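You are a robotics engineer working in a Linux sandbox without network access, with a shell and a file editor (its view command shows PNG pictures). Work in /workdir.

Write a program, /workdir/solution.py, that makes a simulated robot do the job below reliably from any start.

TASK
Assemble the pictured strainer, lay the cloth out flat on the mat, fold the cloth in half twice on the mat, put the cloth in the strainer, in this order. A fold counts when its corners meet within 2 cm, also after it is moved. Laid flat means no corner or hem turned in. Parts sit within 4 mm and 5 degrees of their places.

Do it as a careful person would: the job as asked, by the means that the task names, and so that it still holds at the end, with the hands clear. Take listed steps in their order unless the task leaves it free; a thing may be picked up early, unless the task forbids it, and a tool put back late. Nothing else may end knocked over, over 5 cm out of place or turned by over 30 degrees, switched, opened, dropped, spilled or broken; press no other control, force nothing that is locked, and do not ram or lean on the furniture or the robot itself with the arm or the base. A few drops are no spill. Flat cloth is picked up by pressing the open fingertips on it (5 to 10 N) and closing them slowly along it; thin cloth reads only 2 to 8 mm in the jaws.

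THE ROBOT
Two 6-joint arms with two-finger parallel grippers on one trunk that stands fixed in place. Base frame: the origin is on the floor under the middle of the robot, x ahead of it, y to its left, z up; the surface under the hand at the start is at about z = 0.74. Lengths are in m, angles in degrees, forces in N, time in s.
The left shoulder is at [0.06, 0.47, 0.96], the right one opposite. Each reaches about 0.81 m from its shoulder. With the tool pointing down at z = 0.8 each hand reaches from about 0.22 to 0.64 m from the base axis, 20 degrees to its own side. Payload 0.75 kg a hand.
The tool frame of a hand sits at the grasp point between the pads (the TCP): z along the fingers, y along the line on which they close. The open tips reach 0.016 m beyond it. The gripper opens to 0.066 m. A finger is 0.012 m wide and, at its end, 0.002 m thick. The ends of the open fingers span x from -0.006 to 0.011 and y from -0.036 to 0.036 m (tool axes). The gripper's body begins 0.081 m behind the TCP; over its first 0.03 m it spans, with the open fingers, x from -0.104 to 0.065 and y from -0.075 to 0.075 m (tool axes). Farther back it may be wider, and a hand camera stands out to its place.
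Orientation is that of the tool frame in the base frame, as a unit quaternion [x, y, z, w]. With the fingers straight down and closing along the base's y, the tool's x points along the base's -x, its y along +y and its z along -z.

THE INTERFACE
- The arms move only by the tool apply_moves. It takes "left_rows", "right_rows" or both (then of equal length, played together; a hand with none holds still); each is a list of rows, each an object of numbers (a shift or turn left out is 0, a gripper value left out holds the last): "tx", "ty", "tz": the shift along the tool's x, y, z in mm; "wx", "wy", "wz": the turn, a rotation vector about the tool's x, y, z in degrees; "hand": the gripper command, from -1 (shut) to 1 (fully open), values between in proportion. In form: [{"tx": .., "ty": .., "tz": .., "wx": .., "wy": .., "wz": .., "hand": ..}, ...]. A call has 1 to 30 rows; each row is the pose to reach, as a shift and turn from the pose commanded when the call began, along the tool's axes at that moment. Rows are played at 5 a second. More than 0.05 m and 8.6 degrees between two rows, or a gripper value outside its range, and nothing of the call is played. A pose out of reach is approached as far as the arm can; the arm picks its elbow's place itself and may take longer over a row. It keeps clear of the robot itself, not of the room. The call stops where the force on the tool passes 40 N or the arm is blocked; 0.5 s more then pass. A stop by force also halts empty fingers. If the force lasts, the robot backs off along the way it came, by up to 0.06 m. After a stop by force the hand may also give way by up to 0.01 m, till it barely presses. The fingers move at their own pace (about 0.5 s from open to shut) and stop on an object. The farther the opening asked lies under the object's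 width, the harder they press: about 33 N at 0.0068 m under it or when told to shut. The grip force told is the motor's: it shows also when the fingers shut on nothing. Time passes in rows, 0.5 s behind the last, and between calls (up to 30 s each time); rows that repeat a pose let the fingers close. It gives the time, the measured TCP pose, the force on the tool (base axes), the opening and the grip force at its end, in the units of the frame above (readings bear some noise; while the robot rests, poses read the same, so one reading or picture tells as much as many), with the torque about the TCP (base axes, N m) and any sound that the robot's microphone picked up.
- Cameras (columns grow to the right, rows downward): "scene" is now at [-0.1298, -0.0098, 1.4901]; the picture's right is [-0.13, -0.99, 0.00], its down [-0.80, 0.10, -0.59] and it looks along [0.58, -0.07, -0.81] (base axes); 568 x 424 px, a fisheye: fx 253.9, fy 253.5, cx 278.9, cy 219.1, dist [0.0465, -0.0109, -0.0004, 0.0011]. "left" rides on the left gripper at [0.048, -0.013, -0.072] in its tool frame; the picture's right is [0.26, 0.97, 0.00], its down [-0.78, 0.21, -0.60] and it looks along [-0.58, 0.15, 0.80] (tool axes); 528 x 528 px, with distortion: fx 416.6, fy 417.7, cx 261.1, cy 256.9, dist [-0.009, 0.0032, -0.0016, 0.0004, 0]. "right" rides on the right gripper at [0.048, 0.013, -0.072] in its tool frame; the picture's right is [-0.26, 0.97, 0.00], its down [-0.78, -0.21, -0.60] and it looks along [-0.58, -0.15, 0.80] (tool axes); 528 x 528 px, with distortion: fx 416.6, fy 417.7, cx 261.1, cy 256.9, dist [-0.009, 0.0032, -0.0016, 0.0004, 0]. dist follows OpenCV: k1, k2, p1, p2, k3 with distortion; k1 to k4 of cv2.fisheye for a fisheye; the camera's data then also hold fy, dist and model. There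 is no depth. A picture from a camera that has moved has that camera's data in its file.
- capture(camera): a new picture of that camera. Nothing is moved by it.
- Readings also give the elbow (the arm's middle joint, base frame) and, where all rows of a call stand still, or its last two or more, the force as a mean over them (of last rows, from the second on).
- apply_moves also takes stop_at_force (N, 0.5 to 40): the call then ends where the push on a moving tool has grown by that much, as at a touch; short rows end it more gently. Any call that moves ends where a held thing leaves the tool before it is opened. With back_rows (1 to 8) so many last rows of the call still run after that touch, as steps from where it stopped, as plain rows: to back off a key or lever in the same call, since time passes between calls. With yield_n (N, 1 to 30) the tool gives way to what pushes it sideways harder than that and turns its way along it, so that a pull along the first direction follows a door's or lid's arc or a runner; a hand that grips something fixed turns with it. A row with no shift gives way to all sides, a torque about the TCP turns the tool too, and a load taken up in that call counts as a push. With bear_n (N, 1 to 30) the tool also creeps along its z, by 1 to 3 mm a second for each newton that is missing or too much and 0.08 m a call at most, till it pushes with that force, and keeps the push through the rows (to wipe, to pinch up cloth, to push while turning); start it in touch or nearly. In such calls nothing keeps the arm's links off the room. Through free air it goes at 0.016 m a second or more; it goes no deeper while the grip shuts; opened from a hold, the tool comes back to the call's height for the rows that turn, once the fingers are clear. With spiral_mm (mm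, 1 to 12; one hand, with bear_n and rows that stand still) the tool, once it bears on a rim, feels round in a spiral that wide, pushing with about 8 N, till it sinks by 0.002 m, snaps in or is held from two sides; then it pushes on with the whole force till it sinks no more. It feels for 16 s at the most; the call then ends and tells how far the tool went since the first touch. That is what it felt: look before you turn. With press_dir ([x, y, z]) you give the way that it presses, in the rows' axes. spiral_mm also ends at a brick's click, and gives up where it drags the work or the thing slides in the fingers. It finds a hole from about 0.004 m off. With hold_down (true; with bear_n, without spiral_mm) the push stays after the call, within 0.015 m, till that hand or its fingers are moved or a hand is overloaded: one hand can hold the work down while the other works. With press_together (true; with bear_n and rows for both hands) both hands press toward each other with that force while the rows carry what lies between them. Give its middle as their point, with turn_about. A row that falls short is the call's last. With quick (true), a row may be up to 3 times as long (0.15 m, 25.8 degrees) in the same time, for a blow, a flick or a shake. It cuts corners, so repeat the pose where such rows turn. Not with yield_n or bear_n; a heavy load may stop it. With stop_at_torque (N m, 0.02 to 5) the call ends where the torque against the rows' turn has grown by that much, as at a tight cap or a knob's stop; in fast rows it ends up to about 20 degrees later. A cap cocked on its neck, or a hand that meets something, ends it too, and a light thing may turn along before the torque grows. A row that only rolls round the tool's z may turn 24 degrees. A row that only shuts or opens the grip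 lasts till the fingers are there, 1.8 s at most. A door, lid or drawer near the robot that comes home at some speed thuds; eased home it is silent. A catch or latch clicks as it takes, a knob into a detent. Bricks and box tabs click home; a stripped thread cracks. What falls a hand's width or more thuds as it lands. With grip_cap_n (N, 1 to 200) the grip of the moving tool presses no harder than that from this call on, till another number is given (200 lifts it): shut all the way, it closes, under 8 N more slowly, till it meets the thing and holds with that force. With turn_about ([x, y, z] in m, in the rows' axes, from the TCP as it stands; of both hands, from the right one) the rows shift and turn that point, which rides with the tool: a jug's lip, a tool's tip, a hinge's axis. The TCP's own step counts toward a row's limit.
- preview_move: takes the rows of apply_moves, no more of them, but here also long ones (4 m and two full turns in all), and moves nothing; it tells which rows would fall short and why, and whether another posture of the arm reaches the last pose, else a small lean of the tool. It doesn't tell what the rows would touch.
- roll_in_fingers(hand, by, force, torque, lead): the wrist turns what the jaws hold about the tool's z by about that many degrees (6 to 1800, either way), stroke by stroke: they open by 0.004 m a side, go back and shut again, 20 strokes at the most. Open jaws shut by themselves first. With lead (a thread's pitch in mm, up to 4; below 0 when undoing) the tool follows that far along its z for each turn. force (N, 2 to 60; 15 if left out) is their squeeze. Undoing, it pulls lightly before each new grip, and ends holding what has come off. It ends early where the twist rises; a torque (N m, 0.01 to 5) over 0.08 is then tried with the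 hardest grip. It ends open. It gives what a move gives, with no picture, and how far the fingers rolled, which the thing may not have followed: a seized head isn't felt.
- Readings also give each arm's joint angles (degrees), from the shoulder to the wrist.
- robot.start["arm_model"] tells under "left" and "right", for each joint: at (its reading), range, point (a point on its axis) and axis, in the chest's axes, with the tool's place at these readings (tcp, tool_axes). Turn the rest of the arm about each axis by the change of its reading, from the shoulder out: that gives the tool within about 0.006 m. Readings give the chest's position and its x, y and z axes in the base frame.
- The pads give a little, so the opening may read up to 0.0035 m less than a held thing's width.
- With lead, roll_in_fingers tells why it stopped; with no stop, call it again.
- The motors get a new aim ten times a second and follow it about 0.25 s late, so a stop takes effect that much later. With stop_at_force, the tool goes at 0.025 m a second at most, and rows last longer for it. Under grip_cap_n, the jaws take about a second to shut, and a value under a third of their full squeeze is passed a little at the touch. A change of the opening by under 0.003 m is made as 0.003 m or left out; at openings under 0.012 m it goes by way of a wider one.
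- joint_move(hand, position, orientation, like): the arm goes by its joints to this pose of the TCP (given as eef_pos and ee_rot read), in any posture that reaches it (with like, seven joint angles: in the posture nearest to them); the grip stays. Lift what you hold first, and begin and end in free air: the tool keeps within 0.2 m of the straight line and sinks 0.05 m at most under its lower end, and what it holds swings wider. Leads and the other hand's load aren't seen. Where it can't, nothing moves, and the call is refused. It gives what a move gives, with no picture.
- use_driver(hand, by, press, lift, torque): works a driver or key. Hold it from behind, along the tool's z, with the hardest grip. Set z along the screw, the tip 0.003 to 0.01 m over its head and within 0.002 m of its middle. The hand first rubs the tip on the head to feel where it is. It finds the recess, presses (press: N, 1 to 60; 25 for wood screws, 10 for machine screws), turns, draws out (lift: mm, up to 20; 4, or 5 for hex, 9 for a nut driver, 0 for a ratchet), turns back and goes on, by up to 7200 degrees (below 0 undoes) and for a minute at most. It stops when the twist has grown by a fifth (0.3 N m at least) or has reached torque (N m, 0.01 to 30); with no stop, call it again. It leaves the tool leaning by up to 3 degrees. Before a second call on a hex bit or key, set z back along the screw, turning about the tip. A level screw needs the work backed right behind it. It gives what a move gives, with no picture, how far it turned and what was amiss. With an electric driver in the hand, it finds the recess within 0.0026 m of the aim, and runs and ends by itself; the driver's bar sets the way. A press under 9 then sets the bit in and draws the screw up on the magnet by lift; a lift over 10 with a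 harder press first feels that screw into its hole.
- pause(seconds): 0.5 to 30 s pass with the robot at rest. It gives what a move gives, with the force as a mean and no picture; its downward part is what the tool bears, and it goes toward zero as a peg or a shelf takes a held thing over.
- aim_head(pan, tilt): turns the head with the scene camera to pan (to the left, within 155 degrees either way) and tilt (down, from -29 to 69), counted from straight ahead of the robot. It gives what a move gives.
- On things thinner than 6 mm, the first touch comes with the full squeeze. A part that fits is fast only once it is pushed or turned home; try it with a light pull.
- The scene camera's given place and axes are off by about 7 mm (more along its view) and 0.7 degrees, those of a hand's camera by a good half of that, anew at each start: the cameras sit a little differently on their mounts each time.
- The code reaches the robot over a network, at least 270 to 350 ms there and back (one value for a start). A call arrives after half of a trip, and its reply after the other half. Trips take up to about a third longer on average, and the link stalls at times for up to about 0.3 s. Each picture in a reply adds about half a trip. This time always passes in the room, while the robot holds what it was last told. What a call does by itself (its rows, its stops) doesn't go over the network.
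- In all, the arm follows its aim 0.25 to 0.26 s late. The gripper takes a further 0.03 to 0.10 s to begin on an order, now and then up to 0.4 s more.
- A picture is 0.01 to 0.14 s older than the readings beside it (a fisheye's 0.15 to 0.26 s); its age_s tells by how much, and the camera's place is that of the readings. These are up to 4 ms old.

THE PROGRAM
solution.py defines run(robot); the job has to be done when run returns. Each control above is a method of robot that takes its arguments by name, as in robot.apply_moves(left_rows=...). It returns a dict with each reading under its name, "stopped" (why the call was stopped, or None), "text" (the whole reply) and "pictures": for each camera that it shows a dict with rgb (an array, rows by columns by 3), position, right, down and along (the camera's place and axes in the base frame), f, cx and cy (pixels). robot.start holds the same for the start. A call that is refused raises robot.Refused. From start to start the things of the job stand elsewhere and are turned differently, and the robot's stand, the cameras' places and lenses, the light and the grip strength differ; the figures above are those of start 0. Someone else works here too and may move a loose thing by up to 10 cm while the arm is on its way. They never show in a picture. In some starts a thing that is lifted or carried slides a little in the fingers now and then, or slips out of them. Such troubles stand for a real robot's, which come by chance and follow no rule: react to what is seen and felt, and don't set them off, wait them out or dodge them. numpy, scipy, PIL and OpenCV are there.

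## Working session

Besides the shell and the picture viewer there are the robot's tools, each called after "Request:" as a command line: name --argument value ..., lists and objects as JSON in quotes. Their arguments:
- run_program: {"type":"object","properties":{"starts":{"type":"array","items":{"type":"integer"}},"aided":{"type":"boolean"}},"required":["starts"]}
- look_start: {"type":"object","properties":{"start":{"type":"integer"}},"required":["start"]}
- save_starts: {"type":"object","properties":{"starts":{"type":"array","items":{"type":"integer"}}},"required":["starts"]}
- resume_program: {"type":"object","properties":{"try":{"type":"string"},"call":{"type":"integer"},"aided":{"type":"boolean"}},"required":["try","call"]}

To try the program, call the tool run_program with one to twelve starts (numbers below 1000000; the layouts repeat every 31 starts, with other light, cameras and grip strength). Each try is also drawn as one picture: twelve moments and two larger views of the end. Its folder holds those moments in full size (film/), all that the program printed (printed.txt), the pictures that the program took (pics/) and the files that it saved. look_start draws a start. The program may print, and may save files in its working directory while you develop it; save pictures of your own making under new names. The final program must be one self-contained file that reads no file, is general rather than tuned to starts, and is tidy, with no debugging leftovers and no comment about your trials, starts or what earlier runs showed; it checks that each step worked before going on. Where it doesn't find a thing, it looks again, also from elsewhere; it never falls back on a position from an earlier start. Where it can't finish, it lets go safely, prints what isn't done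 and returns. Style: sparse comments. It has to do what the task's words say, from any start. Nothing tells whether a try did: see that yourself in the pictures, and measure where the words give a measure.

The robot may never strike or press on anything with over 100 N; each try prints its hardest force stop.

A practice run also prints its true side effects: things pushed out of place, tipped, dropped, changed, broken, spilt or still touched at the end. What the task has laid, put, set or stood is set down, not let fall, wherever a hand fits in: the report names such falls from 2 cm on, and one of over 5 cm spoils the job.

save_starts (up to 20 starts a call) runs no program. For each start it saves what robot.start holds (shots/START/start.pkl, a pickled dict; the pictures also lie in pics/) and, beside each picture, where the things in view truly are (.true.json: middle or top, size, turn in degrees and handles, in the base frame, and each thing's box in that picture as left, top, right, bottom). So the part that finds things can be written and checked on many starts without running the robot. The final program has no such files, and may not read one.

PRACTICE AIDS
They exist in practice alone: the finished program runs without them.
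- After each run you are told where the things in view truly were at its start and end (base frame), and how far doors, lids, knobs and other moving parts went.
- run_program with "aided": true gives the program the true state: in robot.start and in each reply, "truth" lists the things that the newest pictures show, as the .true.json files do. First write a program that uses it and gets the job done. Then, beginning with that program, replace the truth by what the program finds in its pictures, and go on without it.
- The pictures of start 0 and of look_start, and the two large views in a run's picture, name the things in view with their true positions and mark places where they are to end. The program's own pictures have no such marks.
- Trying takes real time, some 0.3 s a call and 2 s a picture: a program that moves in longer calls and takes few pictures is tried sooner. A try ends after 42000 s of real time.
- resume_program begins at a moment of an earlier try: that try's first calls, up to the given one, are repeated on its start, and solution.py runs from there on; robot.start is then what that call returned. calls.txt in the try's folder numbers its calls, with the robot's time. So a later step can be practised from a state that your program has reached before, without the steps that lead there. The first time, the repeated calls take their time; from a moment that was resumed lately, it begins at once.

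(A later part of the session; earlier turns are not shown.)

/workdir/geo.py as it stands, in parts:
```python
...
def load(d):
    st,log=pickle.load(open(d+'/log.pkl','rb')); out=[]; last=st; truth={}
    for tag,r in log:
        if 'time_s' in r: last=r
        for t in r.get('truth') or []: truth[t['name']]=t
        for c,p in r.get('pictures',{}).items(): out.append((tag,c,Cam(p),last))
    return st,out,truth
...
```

```bash
cd /workdir && python3 - <<'E'
import pickle,numpy as np
for s in range(12):
    start,calls,notes=pickle.load(open(f'runs/008_start{s}/log.pkl','rb'))
    calls=[c for c in calls if not isinstance(c[2],str)]
    for i,(name,k,r) in enumerate(calls):
        if r.get('stopped'):
            print(s,i+1,r['time_s'],r['stopped'][:50],[len(v) for a,v in k.items() if 'rows' in a],[l for l in r['text'].split('\n') if not l.startswith(('left','right','chest','head','time'))][1:])
            for j in (i-2,i-1,i,i+1):
                print('    ',calls[j][2].get('time_s'),[(t['centre'],t['yaw'],t['tilt']) for t in calls[j][2].get('truth') or [] if t['name'] in('bearer rail','strainer')])
E
for s in 0 1 2 3 4 5 6 8 9 11; do grep -e ' grasp \[' -e gripped runs/008_start$s/dbg.txt | grep -v 'at grasp' | sed -n 5,6p | cut -d']' -f2- | tr '\n' ' '; echo; done; grep -h -e notches -e '] sieve' runs/008_start{0,2,3,4,5,6,8,9}/dbg.txt | cut -c1-110 | head -40
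```

```text
1 165 269.6 stopped in row 4 (right hand): the held thing left [4] []
     266.7 [([0.322, -0.224, 0.791], -90.0, 0), ([0.473, -0.224, 0.791], -90.0, 0), ([0.398, -0.225, 0.791], -90.0, 0), ([0.385, 0.049, 0.762], -90.0, 0)]
     267.9 [([0.322, -0.224, 0.791], -90.0, 0), ([0.473, -0.224, 0.791], -90.0, 0), ([0.398, -0.225, 0.791], -90.0, 0), ([0.386, 0.05, 0.762], -91.0, 0)]
     269.6 [([0.322, -0.224, 0.791], -90.0, 0), ([0.473, -0.224, 0.791], -90.0, 0), ([0.398, -0.225, 0.791], -90.0, 0), ([0.384, 0.047, 0.762], -90.0, 0)]
     272.6 [([0.322, -0.224, 0.791], -90.0, 0), ([0.473, -0.224, 0.791], -90.0, 0), ([0.398, -0.225, 0.791], -90.0, 0), ([0.384, 0.047, 0.762], -90.0, 0)]
10 56 114.6 stopped in row 3 (right hand): the held thing left [3] []
     111.7 [([0.553, -0.378, 0.757], -89.0, 0), ([0.626, -0.403, 0.757], -81.0, 0), ([0.718, -0.412, 0.757], 87.0, 0), ([0.389, 0.314, 0.758], 0.0, 0)]
     112.9 [([0.553, -0.378, 0.758], -89.0, 8), ([0.626, -0.403, 0.757], -81.0, 0), ([0.718, -0.412, 0.757], 87.0, 0), ([0.389, 0.314, 0.758], 0.0, 0)]
     114.6 [([0.543, -0.38, 0.757], -91.0, 0), ([0.626, -0.403, 0.757], -81.0, 0), ([0.718, -0.412, 0.757], 87.0, 0), ([0.389, 0.314, 0.758], 0.0, 0)]
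     117.2 [([0.543, -0.38, 0.757], -91.0, 0), ([0.626, -0.403, 0.757], -81.0, 0), ([0.718, -0.412, 0.757], 87.0, 0), ([0.389, 0.314, 0.758], 0.0, 0)]
10 222 354.8 stopped in row 1 (right hand): the held thing left [8] []
     351.9 [([0.323, -0.375, 0.791], -90.0, 0), ([0.626, -0.403, 0.757], -81.0, 0), ([0.718, -0.412, 0.757], 87.0, 0), ([0.389, 0.314, 0.758], 0.0, 0)]
     353.4 [([0.323, -0.375, 0.791], -90.0, 0), ([0.625, -0.403, 0.823], -81.0, 0), ([0.718, -0.412, 0.757], 87.0, 0), ([0.389, 0.314, 0.758], 0.0, 0)]
     354.8 [([0.323, -0.375, 0.791], -90.0, 0), ([0.588, -0.411, 0.748], -80.0, 90), ([0.718, -0.412, 0.757], 87.0, 0), ([0.389, 0.314, 0.758], 0.0, 0)]
     356.1 [([0.323, -0.375, 0.791], -90.0, 0), ([0.588, -0.411, 0.748], -80.0, 90), ([0.718, -0.412, 0.757], 87.0, 0), ([0.389, 0.314, 0.758], 0.0, 0)]
11 157 258.6 stopped in row 23 (left hand): the held thing left [23] []
     251.3 [([0.323, -0.275, 0.791], 90.0, 0), ([0.398, -0.275, 0.791], -90.0, 0), ([0.473, -0.274, 0.791], -90.0, 0), ([0.38, 0.384, 0.758], -85.0, 0)]
     252.6 [([0.323, -0.275, 0.791], 90.0, 0), ([0.398, -0.275, 0.791], -90.0, 0), ([0.473, -0.274, 0.791], -90.0, 0), ([0.38, 0.385, 0.758], -85.0, 0)]
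     258.6 [([0.323, -0.275, 0.791], 90.0, 0), ([0.398, -0.275, 0.791], -90.0, 0), ([0.473, -0.274, 0.791], -90.0, 0), ([0.387, 0.044, 0.762], -90.0, 0)]
     None [([0.323, -0.275, 0.791], 90.0, 0), ([0.398, -0.275, 0.791], -90.0, 0), ([0.473, -0.274, 0.791], -90.0, 0), ([0.387, 0.044, 0.762], -90.0, 0)]
 grasp [ 0.7587 -0.4452  0.7617] [ 0.642  -0.0313 -0.766 ] 0.0345  gripped 0.0213 32.7 [ 1.2  0.4  1.2  0.1 -0.3 -0. ] 
 grasp [ 0.7147 -0.3157  0.7626] [ 0.4689  0.0231 -0.8829] 0.0336  gripped 0.0152 33.1 [ 0.5 -0.6  0.3 -0.  -0.1 -0. ] 
 grasp [ 0.6897 -0.2326  0.7627] [ 0.4024  0.199  -0.8936] 0.0331  gripped 0.0148 33.1 [-0.4 -0.1 -0.1  0.1  0.5 -0.3] 
 grasp [ 0.6967 -0.3705  0.7632] [ 0.277   0.0966 -0.956 ] 0.0318  gripped 0.0151 33.0 [ 1.2 -0.3 -0.  -0.3  0.1 -0. ] 
 grasp [ 0.699  -0.3566  0.763 ] [ 0.3327  0.0793 -0.9397] 0.0325  gripped 0.015 31.9 [ 0.7 -0.1 -0.9 -0.  -0.3 -0.1] 
 grasp [ 0.7069 -0.4213  0.763 ] [ 0.3403  0.0339 -0.9397] 0.0325  gripped 0.015 24.5 [ 0.7 -0.8  0.2 -0.3 -0.3 -0.1] 
 grasp [ 0.6895 -0.3234  0.7632] [ 0.2765  0.0982 -0.956 ] 0.0318  gripped 0.0151 25.1 [ 0.1  0.  -1.5 -0.  -0.1  0. ] 
 grasp [ 0.5984 -0.3716  0.7635] [ 0.  0. -1.] 0.028  gripped 0.0149 33.0 [-0.1 -0.2 -1.3  0.1  0.2 -0.2] 
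 gripped 0.015 29.9 [ 0.1 -0.4  0.1  0.  -0.2  0.2]  grasp [ 0.6881 -0.3071  0.7632] [ 0.2707  0.113  -0.956 ] 0.0318 
 grasp [ 0.6679 -0.311   0.7633] [ 0.2076 -0.0121 -0.9781] 0.031  gripped 0.015 33.1 [ 0.1  0.6 -0.3 -0.  -0.2  0.1] 
[146 236s p37] sieve 0.8772543 1.0 [0.3869 0.4473 0.74  ] 1.5847 [{'name': 'strainer', 'centre': [0.386, 0.444
[148 237s p38] sieve 0.9751749 1.0 [0.3866 0.4474 0.74  ] 1.6137 [{'name': 'strainer', 'centre': [0.386, 0.444
[150 241s p39] notches 1 [np.float32(-0.04408884), np.float32(0.44221067)]
[153 248s p40] sieve again 1.0 [-0.1 -0.2  0.   0.   0.  -0.2]
[171 282s p42] sieve 0.67356133 1.0 [0.3913 0.0023 0.744 ] 0.3775 [{'name': 'strainer', 'centre': [0.387, 0.0,
[173 285s p43] sieve again 1.0 [-0.4 -0.3 -0.   0.  -0.   0. ]
[142 235s p37] sieve 0.90550256 0.7692 [0.3878 0.3071 0.74  ] 7.0069 [{'name': 'strainer', 'centre': [0.378, 0
[144 239s p38] notches 1 [np.float32(0.005010128), np.float32(0.43512774)]
[147 246s p39] sieve again 0.8235 [ 0.5 -1.6  0.  -0.   0.  -0.1]
[163 279s p41] sieve 0.6810934 1.0 [0.3967 0.0018 0.744 ] 0.1857 [{'name': 'strainer', 'centre': [0.388, 0.002
[165 282s p42] sieve again 1.0 [ 0.2 -0.2 -0.  -0.   0.   0.1]
[161 257s p41] sieve 0.81998336 0.8772 [0.3801 0.4486 0.74  ] 6.687 [{'name': 'strainer', 'centre': [0.381, 0.
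[163 259s p42] sieve 0.9392859 0.8507 [0.3802 0.4489 0.74  ] 6.7093 [{'name': 'strainer', 'centre': [0.381, 0.
[165 262s p43] notches 1 [np.float32(-0.028054237), np.float32(0.46797895)]
[168 269s p44] sieve again 1.0 [ 0.2 -0.3  0.   0.  -0.   0.1]
[181 298s p46] sieve 0.6596869 1.0 [0.3831 0.0021 0.744 ] -0.7391 [{'name': 'strainer', 'centre': [0.387, 0.00
[183 301s p47] sieve again 1.0 [-1.6 -1.5 -0.   0.  -0.  -0.2]
[215 343s p52] sieve again 1.0 [ 0.8  2.   0.  -0.   0.  -0.4]
[241 376s p57] sieve again 1.0 [ 0.6  2.1  0.   0.   0.  -0.4]
[272 414s p64] sieve again 1.0 [ 0.2  2.   0.   0.  -0.  -0.3]
[137 238s p37] sieve 0.97288334 0.9559 [0.3785 0.2897 0.74  ] -4.4103 [{'name': 'strainer', 'centre': [0.372, 
[139 242s p38] notches 1 [np.float32(0.7288208), np.float32(-0.010732651)]
[142 247s p39] sieve again 0.6818 [ 0.6  0.4  0.  -0.   0.  -0.2]
[155 273s p41] sieve 0.64290667 1.0 [ 0.3887 -0.0039  0.744 ] -0.3326 [{'name': 'strainer', 'centre': [0.385, 
[157 276s p42] sieve again 1.0 [ 0.4 -0.7 -0.  -0.   0.   0. ]
[135 230s p37] sieve 0.88373846 1.0 [0.3767 0.3292 0.74  ] -5.257 [{'name': 'strainer', 'centre': [0.375, 0.32
[137 234s p38] notches 1 [np.float32(0.75855446), np.float32(-0.014631271)]
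[140 238s p39] sieve again 1.0 [ 1.6 -0.3  0.   0.  -0.   0.6]
[152 263s p41] sieve 0.6878555 1.0 [0.3921 0.003  0.744 ] 0.6417 [{'name': 'strainer', 'centre': [0.386, -0.00
[154 266s p42] sieve again 1.0 [ 0.3  0.3  0.  -0.   0.   0. ]
[182 312s p47] sieve again 1.0 [ 0.7  0.4  0.  -0.   0.  -0.1]
[221 366s p54] sieve again 1.0 [ 0.4  1.4  0.  -0.   0.  -0.1]
[183 288s p42] sieve 0.8867537 0.8088 [0.3783 0.2557 0.74  ] -4.576 [{'name': 'strainer', 'centre': [0.381, 0.
[185 292s p43] notches 1 [np.float32(0.705503), np.float32(-0.010664225)]
[188 297s p44] sieve again 0.4167 [-0.3 -0.4 -0.   0.  -0.   0.3]
[203 324s p46] sieve 0.38312715 0.5273 [0.3832 0.0028 0.744 ] -0.4227 [{'name': 'strainer', 'centre': [0.387, 
[205 326s p47] sieve again 0.9444 [ 0.3 -1.  -0.  -0.   0.   0.2]
[154 260s p42] sieve 0.97454655 1.0 [0.3961 0.3251 0.74  ] -2.6713 [{'name': 'strainer', 'centre': [0.392, 0.3
[156 263s p43] notches 1 [np.float32(0.7227349), np.float32(0.0012807846)]
[159 268s p44] sieve again 1.0 [ 0.7  0.1  0.   0.  -0.  -0. ]
```

```bash
cd /workdir && ls && wc -l src/* exp/* && cat src/10_core.py src/20_arm.py
```

```text
an1.py
an2.py
an3.py
an4.py
an5.py
an6.py
ba.py
build.py
calls.py
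draw
exp
fit1.py
fit2.py
geo.py
kin.py
mont.py
pics
replay.py
runs
shots
show_truth.py
solution.py
src
start0
t1.py
t2.py
t3.py
v
x_base.py
  216 src/10_core.py
  302 src/20_arm.py
  275 src/30_fit.py
  104 src/40_parts.py
  300 src/50_assembly.py
   99 src/85_dbg.py
   27 exp/e1.py
   10 exp/e2.py
 1333 total
"""Assemble the strainer, lay the cloth flat, fold it twice and put it in the strainer."""
import itertools

import cv2
import numpy as np
from scipy.ndimage import map_coordinates
from scipy.spatial.transform import Rotation

TABLE = 0.74
MAT_TOP = TABLE + 0.004
UP = np.array([0.0, 0.0, 1.0])


class Failed(Exception):
    """A step that could not be completed."""


# ---------------------------------------------------------------- geometry

def unit(v):
    v = np.asarray(v, float)
    return v / np.maximum(np.linalg.norm(v, axis=-1, keepdims=True), 1e-12)


def norm(v):
    return np.linalg.norm(v, axis=-1)


def turn(rotvec):
    return cv2.Rodrigues(np.asarray(rotvec, float))[0]


def rotvec(R):
    return Rotation.from_matrix(R).as_rotvec()


def spin(degrees):
    return turn(UP * np.radians(degrees))


def heading(v):
    return np.degrees(np.arctan2(v[1], v[0]))


def toward(degrees):
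    return spin(degrees)[:, 0]


def wrap(degrees, period=360):
    return (degrees + period / 2) % period - period / 2


def at(p, z):
    return np.array([p[0], p[1], z], float)


def pose(p, R=np.eye(3)):
    T = np.eye(4)
    T[:3, :3], T[:3, 3] = R, p
    return T


def apply(T, points):
    return np.asarray(points, float) @ T[:3, :3].T + T[:3, 3]


def inverse(T):
    return pose(-T[:3, :3].T @ T[:3, 3], T[:3, :3].T)


def shifted(T, v):
    return pose(T[:3, 3] + v, T[:3, :3])


def backed(T, distance):
    return shifted(T, -T[:3, 2] * distance)


def nudged(T, x):
    """T shifted by x[:3] and turned about its own origin by x[3:], in base axes."""
    return pose(T[:3, 3] + x[:3], turn(x[3:]) @ T[:3, :3])


def difference(A, B):
    """The nudge that takes B to A."""
    return np.r_[A[:3, 3] - B[:3, 3], rotvec(A[:3, :3] @ B[:3, :3].T)]


def orthonormal(M):
    U, _, V = np.linalg.svd(np.asarray(M, float))
    return U @ V


def tool_down(yaw, lean=0.0, lean_heading=None):
    """Fingers down, the hand camera looking along yaw; the tips then swung by lean toward lean_heading."""
    axis = np.cross(toward(yaw if lean_heading is None else lean_heading), UP)
    return turn(axis * np.radians(lean)) @ spin(yaw) @ np.diag([-1.0, 1.0, -1.0])


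def least_squares(residuals, x, scale=1.0, steps=5):
    """Gauss-Newton with Cauchy weights; x is in units of its prior spread about zero."""
    x = np.array(x, float)
    for _ in range(steps):
        r = residuals(x)
        J = np.stack([(residuals(x + 1e-3 * e) - r) / 1e-3 for e in np.eye(len(x))], 1)
        w = 1 / (1 + (r / scale) ** 2)
        x -= np.linalg.solve(J.T @ (J * w[:, None]) + np.eye(len(x)), J.T @ (w * r) + x)
    return x


def disc(radius):
    size = 2 * int(round(radius)) + 1
    return cv2.getStructuringElement(cv2.MORPH_ELLIPSE, (size, size))


def blur(image, sigma):
    return cv2.GaussianBlur(np.asarray(image, np.float32), (0, 0), sigma)


def largest(mask):
    count, labels, stats, _ = cv2.connectedComponentsWithStats(mask.astype(np.uint8))
    if count < 2:
        return np.zeros(mask.shape, bool)
    return labels == 1 + np.argmax(stats[1:, cv2.CC_STAT_AREA])


# ---------------------------------------------------------------- pictures

class View:
    """One picture with its lens, its pose T and colour features."""

    def __init__(self, picture, balance, hidden=None):
        self.raw = np.asarray(picture['rgb'])[..., :3]
        axes = np.array([picture['right'], picture['down'], picture['along']]).T
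        self.given = self.T = pose(picture['position'], orthonormal(axes))
        self.f = np.array([picture['f'], picture.get('fy', picture['f'])])
        self.c = np.array([picture['cx'], picture['cy']])
        self.dist = np.array(picture['dist'], float)
        self.fisheye = picture['model'] == 'fisheye'
        self.hidden = np.zeros(self.raw.shape[:2], bool) if hidden is None else hidden
        self.develop(balance)

    def develop(self, balance):
        self.rgb = self.raw.astype(np.float32) * np.float32(balance)
        logs = np.log(blur(self.rgb, 0.5 if self.fisheye else 0.8) + 4)
        self.red = logs[..., 0] - logs[..., 1]
        self.blue = logs[..., 2] - logs[..., 1]
        self.light = logs[..., 1]
        self.dark = self.raw.max(2) < 55

    @property
    def eye(self):
        return self.T[:3, 3]

    def project(self, points):
        X = (np.asarray(points, float) - self.eye) @ self.T[:3, :3]
        d = self.dist
        if self.fisheye:
            r = np.hypot(X[..., 0], X[..., 1]) + 1e-12
            t = np.arctan2(r, X[..., 2])
            gain = t * np.polyval([d[3], d[2], d[1], d[0], 1], t * t) / r
            return X[..., :2] * gain[..., None] * self.f + self.c
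        z = np.maximum(X[..., 2], 1e-3)
        x, y = X[..., 0] / z, X[..., 1] / z
        r2 = np.minimum(x * x + y * y, 2)
        k = np.polyval([d[4], d[1], d[0], 1], r2)
        u = x * k + 2 * d[2] * x * y + d[3] * (r2 + 2 * x * x)
        v = y * k + 2 * d[3] * x * y + d[2] * (r2 + 2 * y * y)
        return np.stack([u, v], -1) * self.f + self.c

    def own_rays(self, pixels):
        K = np.array([[self.f[0], 0, self.c[0]], [0, self.f[1], self.c[1]], [0, 0, 1]])
        undistort = cv2.fisheye.undistortPoints if self.fisheye else cv2.undistortPoints
        flat = undistort(np.asarray(pixels, float).reshape(-1, 1, 2), K, self.dist).reshape(-1, 2)
        return np.c_[flat, np.ones(len(flat))]

    def land(self, own_rays, z):
        rays = own_rays @ self.T[:3, :3].T
        return self.eye + rays * ((z - self.eye[2]) / rays[:, 2])[:, None]

    @staticmethod
    def sample(image, pixels, outside=0.0):
        return map_coordinates(np.asarray(image, np.float32), [pixels[..., 1], pixels[..., 0]], order=1, cval=outside)


class Plan:
    """A level grid onto which pictures are mapped; rows run along x, columns along y."""

    def __init__(self, centre, half_x, half_y, step):
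        self.step = step
        self.origin = np.array([centre[0] - half_x, centre[1] - half_y])
        self.z = centre[2]
        self.shape = (int(round(2 * half_x / step)) + 1, int(round(2 * half_y / step)) + 1)
        self.points = self.place(np.stack(np.indices(self.shape), -1))

    def place(self, cells):
        xy = self.origin + np.asarray(cells) * self.step
        return np.concatenate([xy, np.full(xy.shape[:-1] + (1,), self.z)], -1)

    def cell(self, points):
        return (np.asarray(points)[..., :2] - self.origin) / self.step

    def map(self, view, *images):
        """The images on the grid, and last where the view sees it."""
        uv = view.project(self.points).astype(np.float32)
        maps = [cv2.remap(np.asarray(i, np.float32), uv, None, cv2.INTER_LINEAR) for i in images + (~view.hidden,)]
        return maps[:-1] + [maps[-1] > 0.99]

    def read(self, image, points):
        return View.sample(image, self.cell(points)[..., ::-1])

    def box(self, mask):
        """Middle, side lengths and heading of the smallest rectangle round the mask."""
        centre, size, angle = cv2.minAreaRect(np.argwhere(mask).astype(np.float32))
        return self.place(centre), np.array(size) * self.step, angle


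# ---------------------------------------------------------------- arms

JOINTS = [0, 1, 3, 4, 5, 6]
FULL_OPEN = 0.066
TIP = 0.016
# The soft joints: spring rates, sag per N m of gravity torque and half the friction band.
STIFFNESS = np.array([43.0, 265.0, 227.0, 10.4, 37.0, 10.4])
SAG = np.radians([0.0, 0.19, 0.22, 1.6, 0.6, 0.0])
BAND = np.radians([0.22, 0.58, 0.35, 0.08, 0.05, 0.2])
# Spread of the unknown errors: the arm's base pose, the joints' zeros and the camera's mount.
ERROR_SPREAD = np.r_[[0.005] * 3, [0.01] * 3, [0.015] * 3, [0.05] * 3, [0.003] * 3, [0.005] * 3]


class Arm:
    """Kinematics, calibration and command state of one arm. Joint angles are as the motors read them."""

    def __init__(self, name, start):
        model = start['arm_model'][name]
        chest = np.array(start['chest position'])
        self.name = name
        self.side = 1 if name == 'left' else -1
        self.home = np.radians(model['at'])[JOINTS]
        self.limits = np.radians(model['range'])[JOINTS]
        self.points = np.array(model['point'])[JOINTS] + chest
        self.axes = unit(np.array(model['axis'])[JOINTS])
        self.tcp = pose(np.array(model['tcp']) + chest, orthonormal(np.array(model['tool_axes']).T))
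        self.shoulder = self.points[1]
        self.given_mount = inverse(self.tcp) @ View(start['pictures'][name], 1).given
        self.set_errors(np.zeros(18))
        self.q = self.goal = self.home.copy()
        self.aim = None
        self.lost = True
        self.way = np.zeros(6)
        self.bias = np.zeros(6)
        self.width = start[name + '_width']
        self.balance = np.ones(3)
        self.fingers = None

    def set_errors(self, errors):
        self.base = nudged(pose(self.shoulder), errors[:6]) @ pose(-self.shoulder)
        self.zeros = errors[6:12]
        self.mount = nudged(self.given_mount, errors[12:])

    def chain(self, q):
        R, t = np.eye(3), np.zeros(3)
        points, axes = np.empty((6, 3)), np.empty((6, 3))
        for i in range(6):
            points[i], axes[i] = R @ self.points[i] + t, R @ self.axes[i]
            Q = turn(axes[i] * (q[i] - self.home[i]))
            R, t = Q @ R, Q @ (t - points[i]) + points[i]
        return pose(t, R) @ self.tcp, points, axes

    def jacobian(self, q):
        T, points, axes = self.chain(q)
        return T, np.r_[np.cross(axes, T[:3, 3] - points).T, axes.T]

    def solve(self, target, q):
        """Joint angles that put the nominal chain at the target, or None."""
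        for _ in range(30):
            T, J = self.jacobian(q)
            error = difference(target, T)
            if np.abs(error).max() < 2e-5:
                return q
            step = np.linalg.solve(J.T @ J + 1e-6 * np.eye(6), J.T @ error)
            q = q + step * min(1, 0.6 / np.abs(step).max())
        return None

    def tool(self, q=None):
        """Where the tool truly is."""
        return self.base @ self.chain((self.q if q is None else q) + self.zeros)[0]

    def reach(self, T, near=None, margin=3.0):
        """Joint angles for a true tool pose, with the elbow up and clear of limits and singularities, or None."""
        target = inverse(self.base) @ T
        wrist = apply(target, [0, 0, -norm(self.points[4] - self.tcp[:3, 3])]) - self.shoulder
        if norm(wrist) > norm(self.points[2] - self.shoulder) + norm(self.points[4] - self.points[2]):
            return None
        if near is None:
            q = np.radians([heading(wrist) * self.axes[0, 2], 20, 95, 0, 50, 0])
            seed, _, axes = self.chain(q)
            q[5] = difference(target, seed)[3:] @ axes[5]
        else:
            q = near + self.zeros
        q = self.solve(target, q)
        if q is None:
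            return None
        q = wrap(q, 2 * np.pi) - self.zeros
        low = np.maximum(self.limits[:, 0], np.radians([-180, -180, 22, -110, 8, -180]))
        high = np.minimum(self.limits[:, 1], np.radians([180, 180, 165, 110, 180, 180]))
        return q if np.all((q > low + np.radians(margin)) & (q < high - np.radians(margin))) else None

    def command(self, q, force):
        """The joint command that brings the arm to q against gravity and friction, and pushes with force."""
        T, points, axes = self.chain(q)
        masses = [((points[1] + points[2]) / 2, 0.8, 1), ((points[2] + points[4]) / 2, 0.7, 2),
                  (points[4] + 0.09 * T[:3, 2], 0.6, 5)]
        gravity = sum((np.cross(p - points, -9.8 * m * UP) * axes).sum(1) * (np.arange(6) <= last)
                      for p, m, last in masses)
        torque = np.cross(axes, T[:3, 3] - points) @ force
        return q - SAG * gravity + BAND * self.way + self.bias + torque / STIFFNESS

    def read(self, reply):
        q = np.radians(reply[self.name + '_joint angles'])[JOINTS]
        T, J = self.jacobian(q)
        error = np.array(reply[self.name + '_eef_pos']) - T[:3, 3]
        self.q = q + J[:3].T @ np.linalg.solve(J[:3] @ J[:3].T + 0.01 * np.eye(3), error)
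        self.width = reply[self.name + '_width']
        self.grip_force = reply[self.name + '_grasp_force']

    def bearing(self, p):
        return heading(np.asarray(p) - self.shoulder)

    def viewpoint(self, target, R, distance, pixel_row=-0.2):
        """The tool pose from which the hand camera sees the target, a little off the fingers' side of the picture."""
        ray = R @ self.mount[:3, :3] @ unit([0, pixel_row, 1])
        return pose(target - ray * distance - R @ self.mount[:3, 3], R)


class Rig:
    """The robot: both arms, in true poses, and the cameras."""

    def __init__(self, robot):
        self.robot = robot
        self.left, self.right = self.arms = Arm('left', robot.start), Arm('right', robot.start)
        self.scene_error = np.zeros(6)
        self.scene_balance = np.ones(3)
        self.stopped = None

    def other(self, arm):
        return self.right if arm is self.left else self.left

    def take(self, reply):
        for arm in self.arms:
            arm.read(reply)
        self.stopped = reply['stopped']

    def look(self, arm=None):
        """A picture of the arm's hand camera, or of the scene camera."""
        name = arm.name if arm else 'scene'
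        picture = self.robot.capture(camera=name)['pictures'][name]
        if arm is None:
            view = View(picture, self.scene_balance)
            view.T = nudged(view.given, self.scene_error)
        else:
            view = View(picture, arm.balance, arm.fingers)
            q = arm.solve(view.given @ inverse(arm.given_mount), arm.q)
            view.q = arm.q = arm.q if q is None else q
            view.T = arm.tool() @ arm.mount
        view.arm = arm
        dbg_view(view)  # DBG
        return view

    def rise(self, arm, height, width=None):
        """Straight up, drawing in toward the shoulder if the arm would not reach."""
        T = arm.tool(arm.goal)
        for inward in np.arange(0, 0.2, 0.01):
            goal = shifted(T, UP * height - toward(arm.bearing(T[:3, 3])) * inward)
            if arm.reach(goal, arm.goal) is not None:
                return self.move(arm, goal, step=0.025, width=width)

    def look_at(self, arm, target, yaw, lean, distance, pixel_row=-0.1):
        """A picture of the target from the reachable pose nearest to the wanted one."""
        outward = np.cross(toward(arm.bearing(target)), UP)
        for extra in (0, 4, 8, 12, 16, 20, 24, 28, 32, 36, 40, 45, 50, -8, -16, -24):
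            R = turn(outward * np.radians(extra)) @ tool_down(yaw, lean)
            T = arm.viewpoint(target, R, distance + 0.002 * max(extra, 0), pixel_row)
            if T[2, 3] > 0.87 and arm.reach(T, margin=4) is not None:
                self.travel({arm: T}, FULL_OPEN)
                return [self.look(arm)]
        return []

    def rest(self, seconds):
        self.take(self.robot.pause(seconds=seconds))

    def sync(self, arm, q):
        """Go to q by a joint move, after which the commanded pose is known."""
        arm.way, arm.bias = np.sign(q - arm.q), np.zeros(6)
        aim = arm.command(q, np.zeros(3))
        T = arm.chain(aim)[0]
        self.take(self.robot.joint_move(hand=arm.name, position=T[:3, 3].tolist(),
                                        orientation=Rotation.from_matrix(T[:3, :3]).as_quat().tolist(),
                                        like=np.insert(np.degrees(aim), 2, 0.0).tolist()))
        arm.goal, arm.aim, arm.lost = q, aim, False

    def play(self, paths, widths=None, forces=None, **options):
        """Follow joint paths of equal length. Widths and forces may be given per arm, as one value or one per row."""
        count = len(next(iter(paths.values())))
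        aims, grips = {}, {}
        for arm, path in paths.items():
            push = np.broadcast_to((forces or {}).get(arm, np.zeros(3)), (count, 3))
            aims[arm] = [arm.aim]
            for before, q, force in zip([arm.goal] + list(path), path, push):
                arm.way = np.where(np.abs(q - before) > np.radians(0.03), np.sign(q - before), arm.way)
                aims[arm].append(arm.command(q, force))
            if (widths or {}).get(arm) is not None:
                grips[arm] = np.broadcast_to(widths[arm], count)
            arm.goal = path[-1]
        rows = []
        for i in range(count):
            steps = [difference(arm.chain(a[i + 1])[0], arm.chain(a[i])[0]) for arm, a in aims.items()]
            parts = int(max(max(norm(s[:3]) / 0.048, np.degrees(norm(s[3:])) / 8.3) for s in steps)) + 1
            rows += [(i, {arm: a[i] + (a[i + 1] - a[i]) * k / parts for arm, a in aims.items()})
                     for k in range(1, parts + 1)]
        for first in range(0, len(rows), 30):
            batch = rows[first:first + 30]
            call = {arm.name + '_rows': [self.row(arm, row[arm], grips[arm][i] if arm in grips else None)
                                         for i, row in batch] for arm in paths}
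            self.take(self.robot.apply_moves(**call, **options))
            for arm in paths:
                arm.aim = batch[-1][1][arm]
            dbg_play(self, paths, forces, first + 30 >= len(rows))  # DBG
            if self.stopped:
                for arm in paths:
                    arm.goal, arm.lost, arm.bias = arm.q, True, np.zeros(6)
                    arm.aim = arm.command(arm.q, np.zeros(3))
                return False
        return True

    @staticmethod
    def row(arm, aim, width):
        step = inverse(arm.chain(arm.aim)[0]) @ arm.chain(aim)[0]
        values = np.r_[step[:3, 3] * 1000, np.degrees(rotvec(step[:3, :3]))]
        row = dict(zip(('tx', 'ty', 'tz', 'wx', 'wy', 'wz'), values.tolist()))
        if width is not None:
            row['hand'] = float(np.clip(2 * width / FULL_OPEN - 1, -1, 1))
        return row

    @staticmethod
    def lines(routes, step):
        """Joint paths along straight lines through each arm's poses, all arms passing them together."""
        paths = {arm: [arm.goal] for arm in routes}
        for leg in zip(*routes.values()):
            starts = [arm.tool(paths[arm][-1]) for arm in routes]
            moves = [difference(T, S) for T, S in zip(leg, starts)]
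            count = int(max(max(norm(m[:3]) / step, np.degrees(norm(m[3:])) / 7) for m in moves)) + 1
            for arm, S, m in zip(routes, starts, moves):
                for k in range(1, count + 1):
                    q = arm.reach(nudged(S, m * k / count), paths[arm][-1], margin=0)
                    if q is None or np.abs(q - paths[arm][-1]).max() > 1:
                        raise Failed(f'the {arm.name} arm does not reach its way')
                    paths[arm].append(q)
        return {arm: path[1:] for arm, path in paths.items()}

    def follow(self, routes, step=0.035, **options):
        for arm, route in routes.items():
            arm.bias = arm.bias * np.exp(-norm(route[-1][:3, 3] - arm.tool(arm.goal)[:3, 3]) / 0.1)
        return self.play(self.lines(routes, step), **options)

    def move(self, arm, *poses, step=0.035, width=None, force=np.zeros(3), **options):
        return self.follow({arm: poses}, step, widths={arm: width}, forces={arm: force}, **options)

    def travel(self, goals, width=None):
        """Free moves by the joints, for hands that are above the things on the table."""
        paths = {}
        for arm, T in goals.items():
            q = arm.reach(T, margin=0)
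            if q is None:
                raise Failed(f'the {arm.name} arm does not reach its goal')
            if arm.aim is None:
                self.sync(arm, q)
            elif arm.lost:
                self.sync(arm, arm.q)
            paths[arm], arm.bias = q, np.zeros(6)
        count = 1
        for arm, q in paths.items():
            marks = [arm.tool(arm.goal + (q - arm.goal) * t) for t in np.linspace(0, 1, 9)]
            moves = np.array([difference(b, a) for a, b in zip(marks, marks[1:])])
            count = max(count, int(8 * max(norm(moves[:, :3]).max() / 0.044, np.degrees(norm(moves[:, 3:]).max()) / 7.8)) + 1)
        return self.play({arm: np.linspace(arm.goal, q, count + 1)[1:] for arm, q in paths.items()},
                         widths={arm: width for arm in paths})

    def settle(self, arms, tolerance=0.001, turn_tolerance=0.5, tries=4):
        """Correct what sag and friction have left between the arms and their goals."""
        for _ in range(tries):
            off = [arm for arm in arms if not self.arrived(arm, tolerance, turn_tolerance)]
            if not off:
                return True
            for arm in off:
                error = arm.goal - arm.q
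                error[np.abs(error) < np.radians([0.05, 0.05, 0.05, 0.12, 0.08, 0.25])] = 0
                arm.way = np.where(error * arm.way > 0, arm.way, np.where(error == 0, arm.way, np.sign(error) * 0.9))
                arm.bias = arm.bias + 0.7 * np.clip(error, -0.04, 0.04)
            self.play({arm: [arm.goal] for arm in off})
        return all(self.arrived(arm, tolerance, turn_tolerance) for arm in arms)

    @staticmethod
    def arrived(arm, tolerance, turn_tolerance):
        error = difference(arm.tool(arm.goal), arm.tool())
        return norm(error[:3]) < tolerance and np.degrees(norm(error[3:])) < turn_tolerance

    def grip(self, arms, width, force=np.zeros(3), **options):
        return self.play({arm: [arm.goal] for arm in arms}, {arm: width for arm in arms},
                         {arm: force for arm in arms}, **options)

    @staticmethod
    def parked(arm):
        return pose([0.34, 0.56 * arm.side, 0.98], tool_down(0))

    def park(self, *arms):
        self.travel({arm: self.parked(arm) for arm in arms or self.arms}, FULL_OPEN)
```

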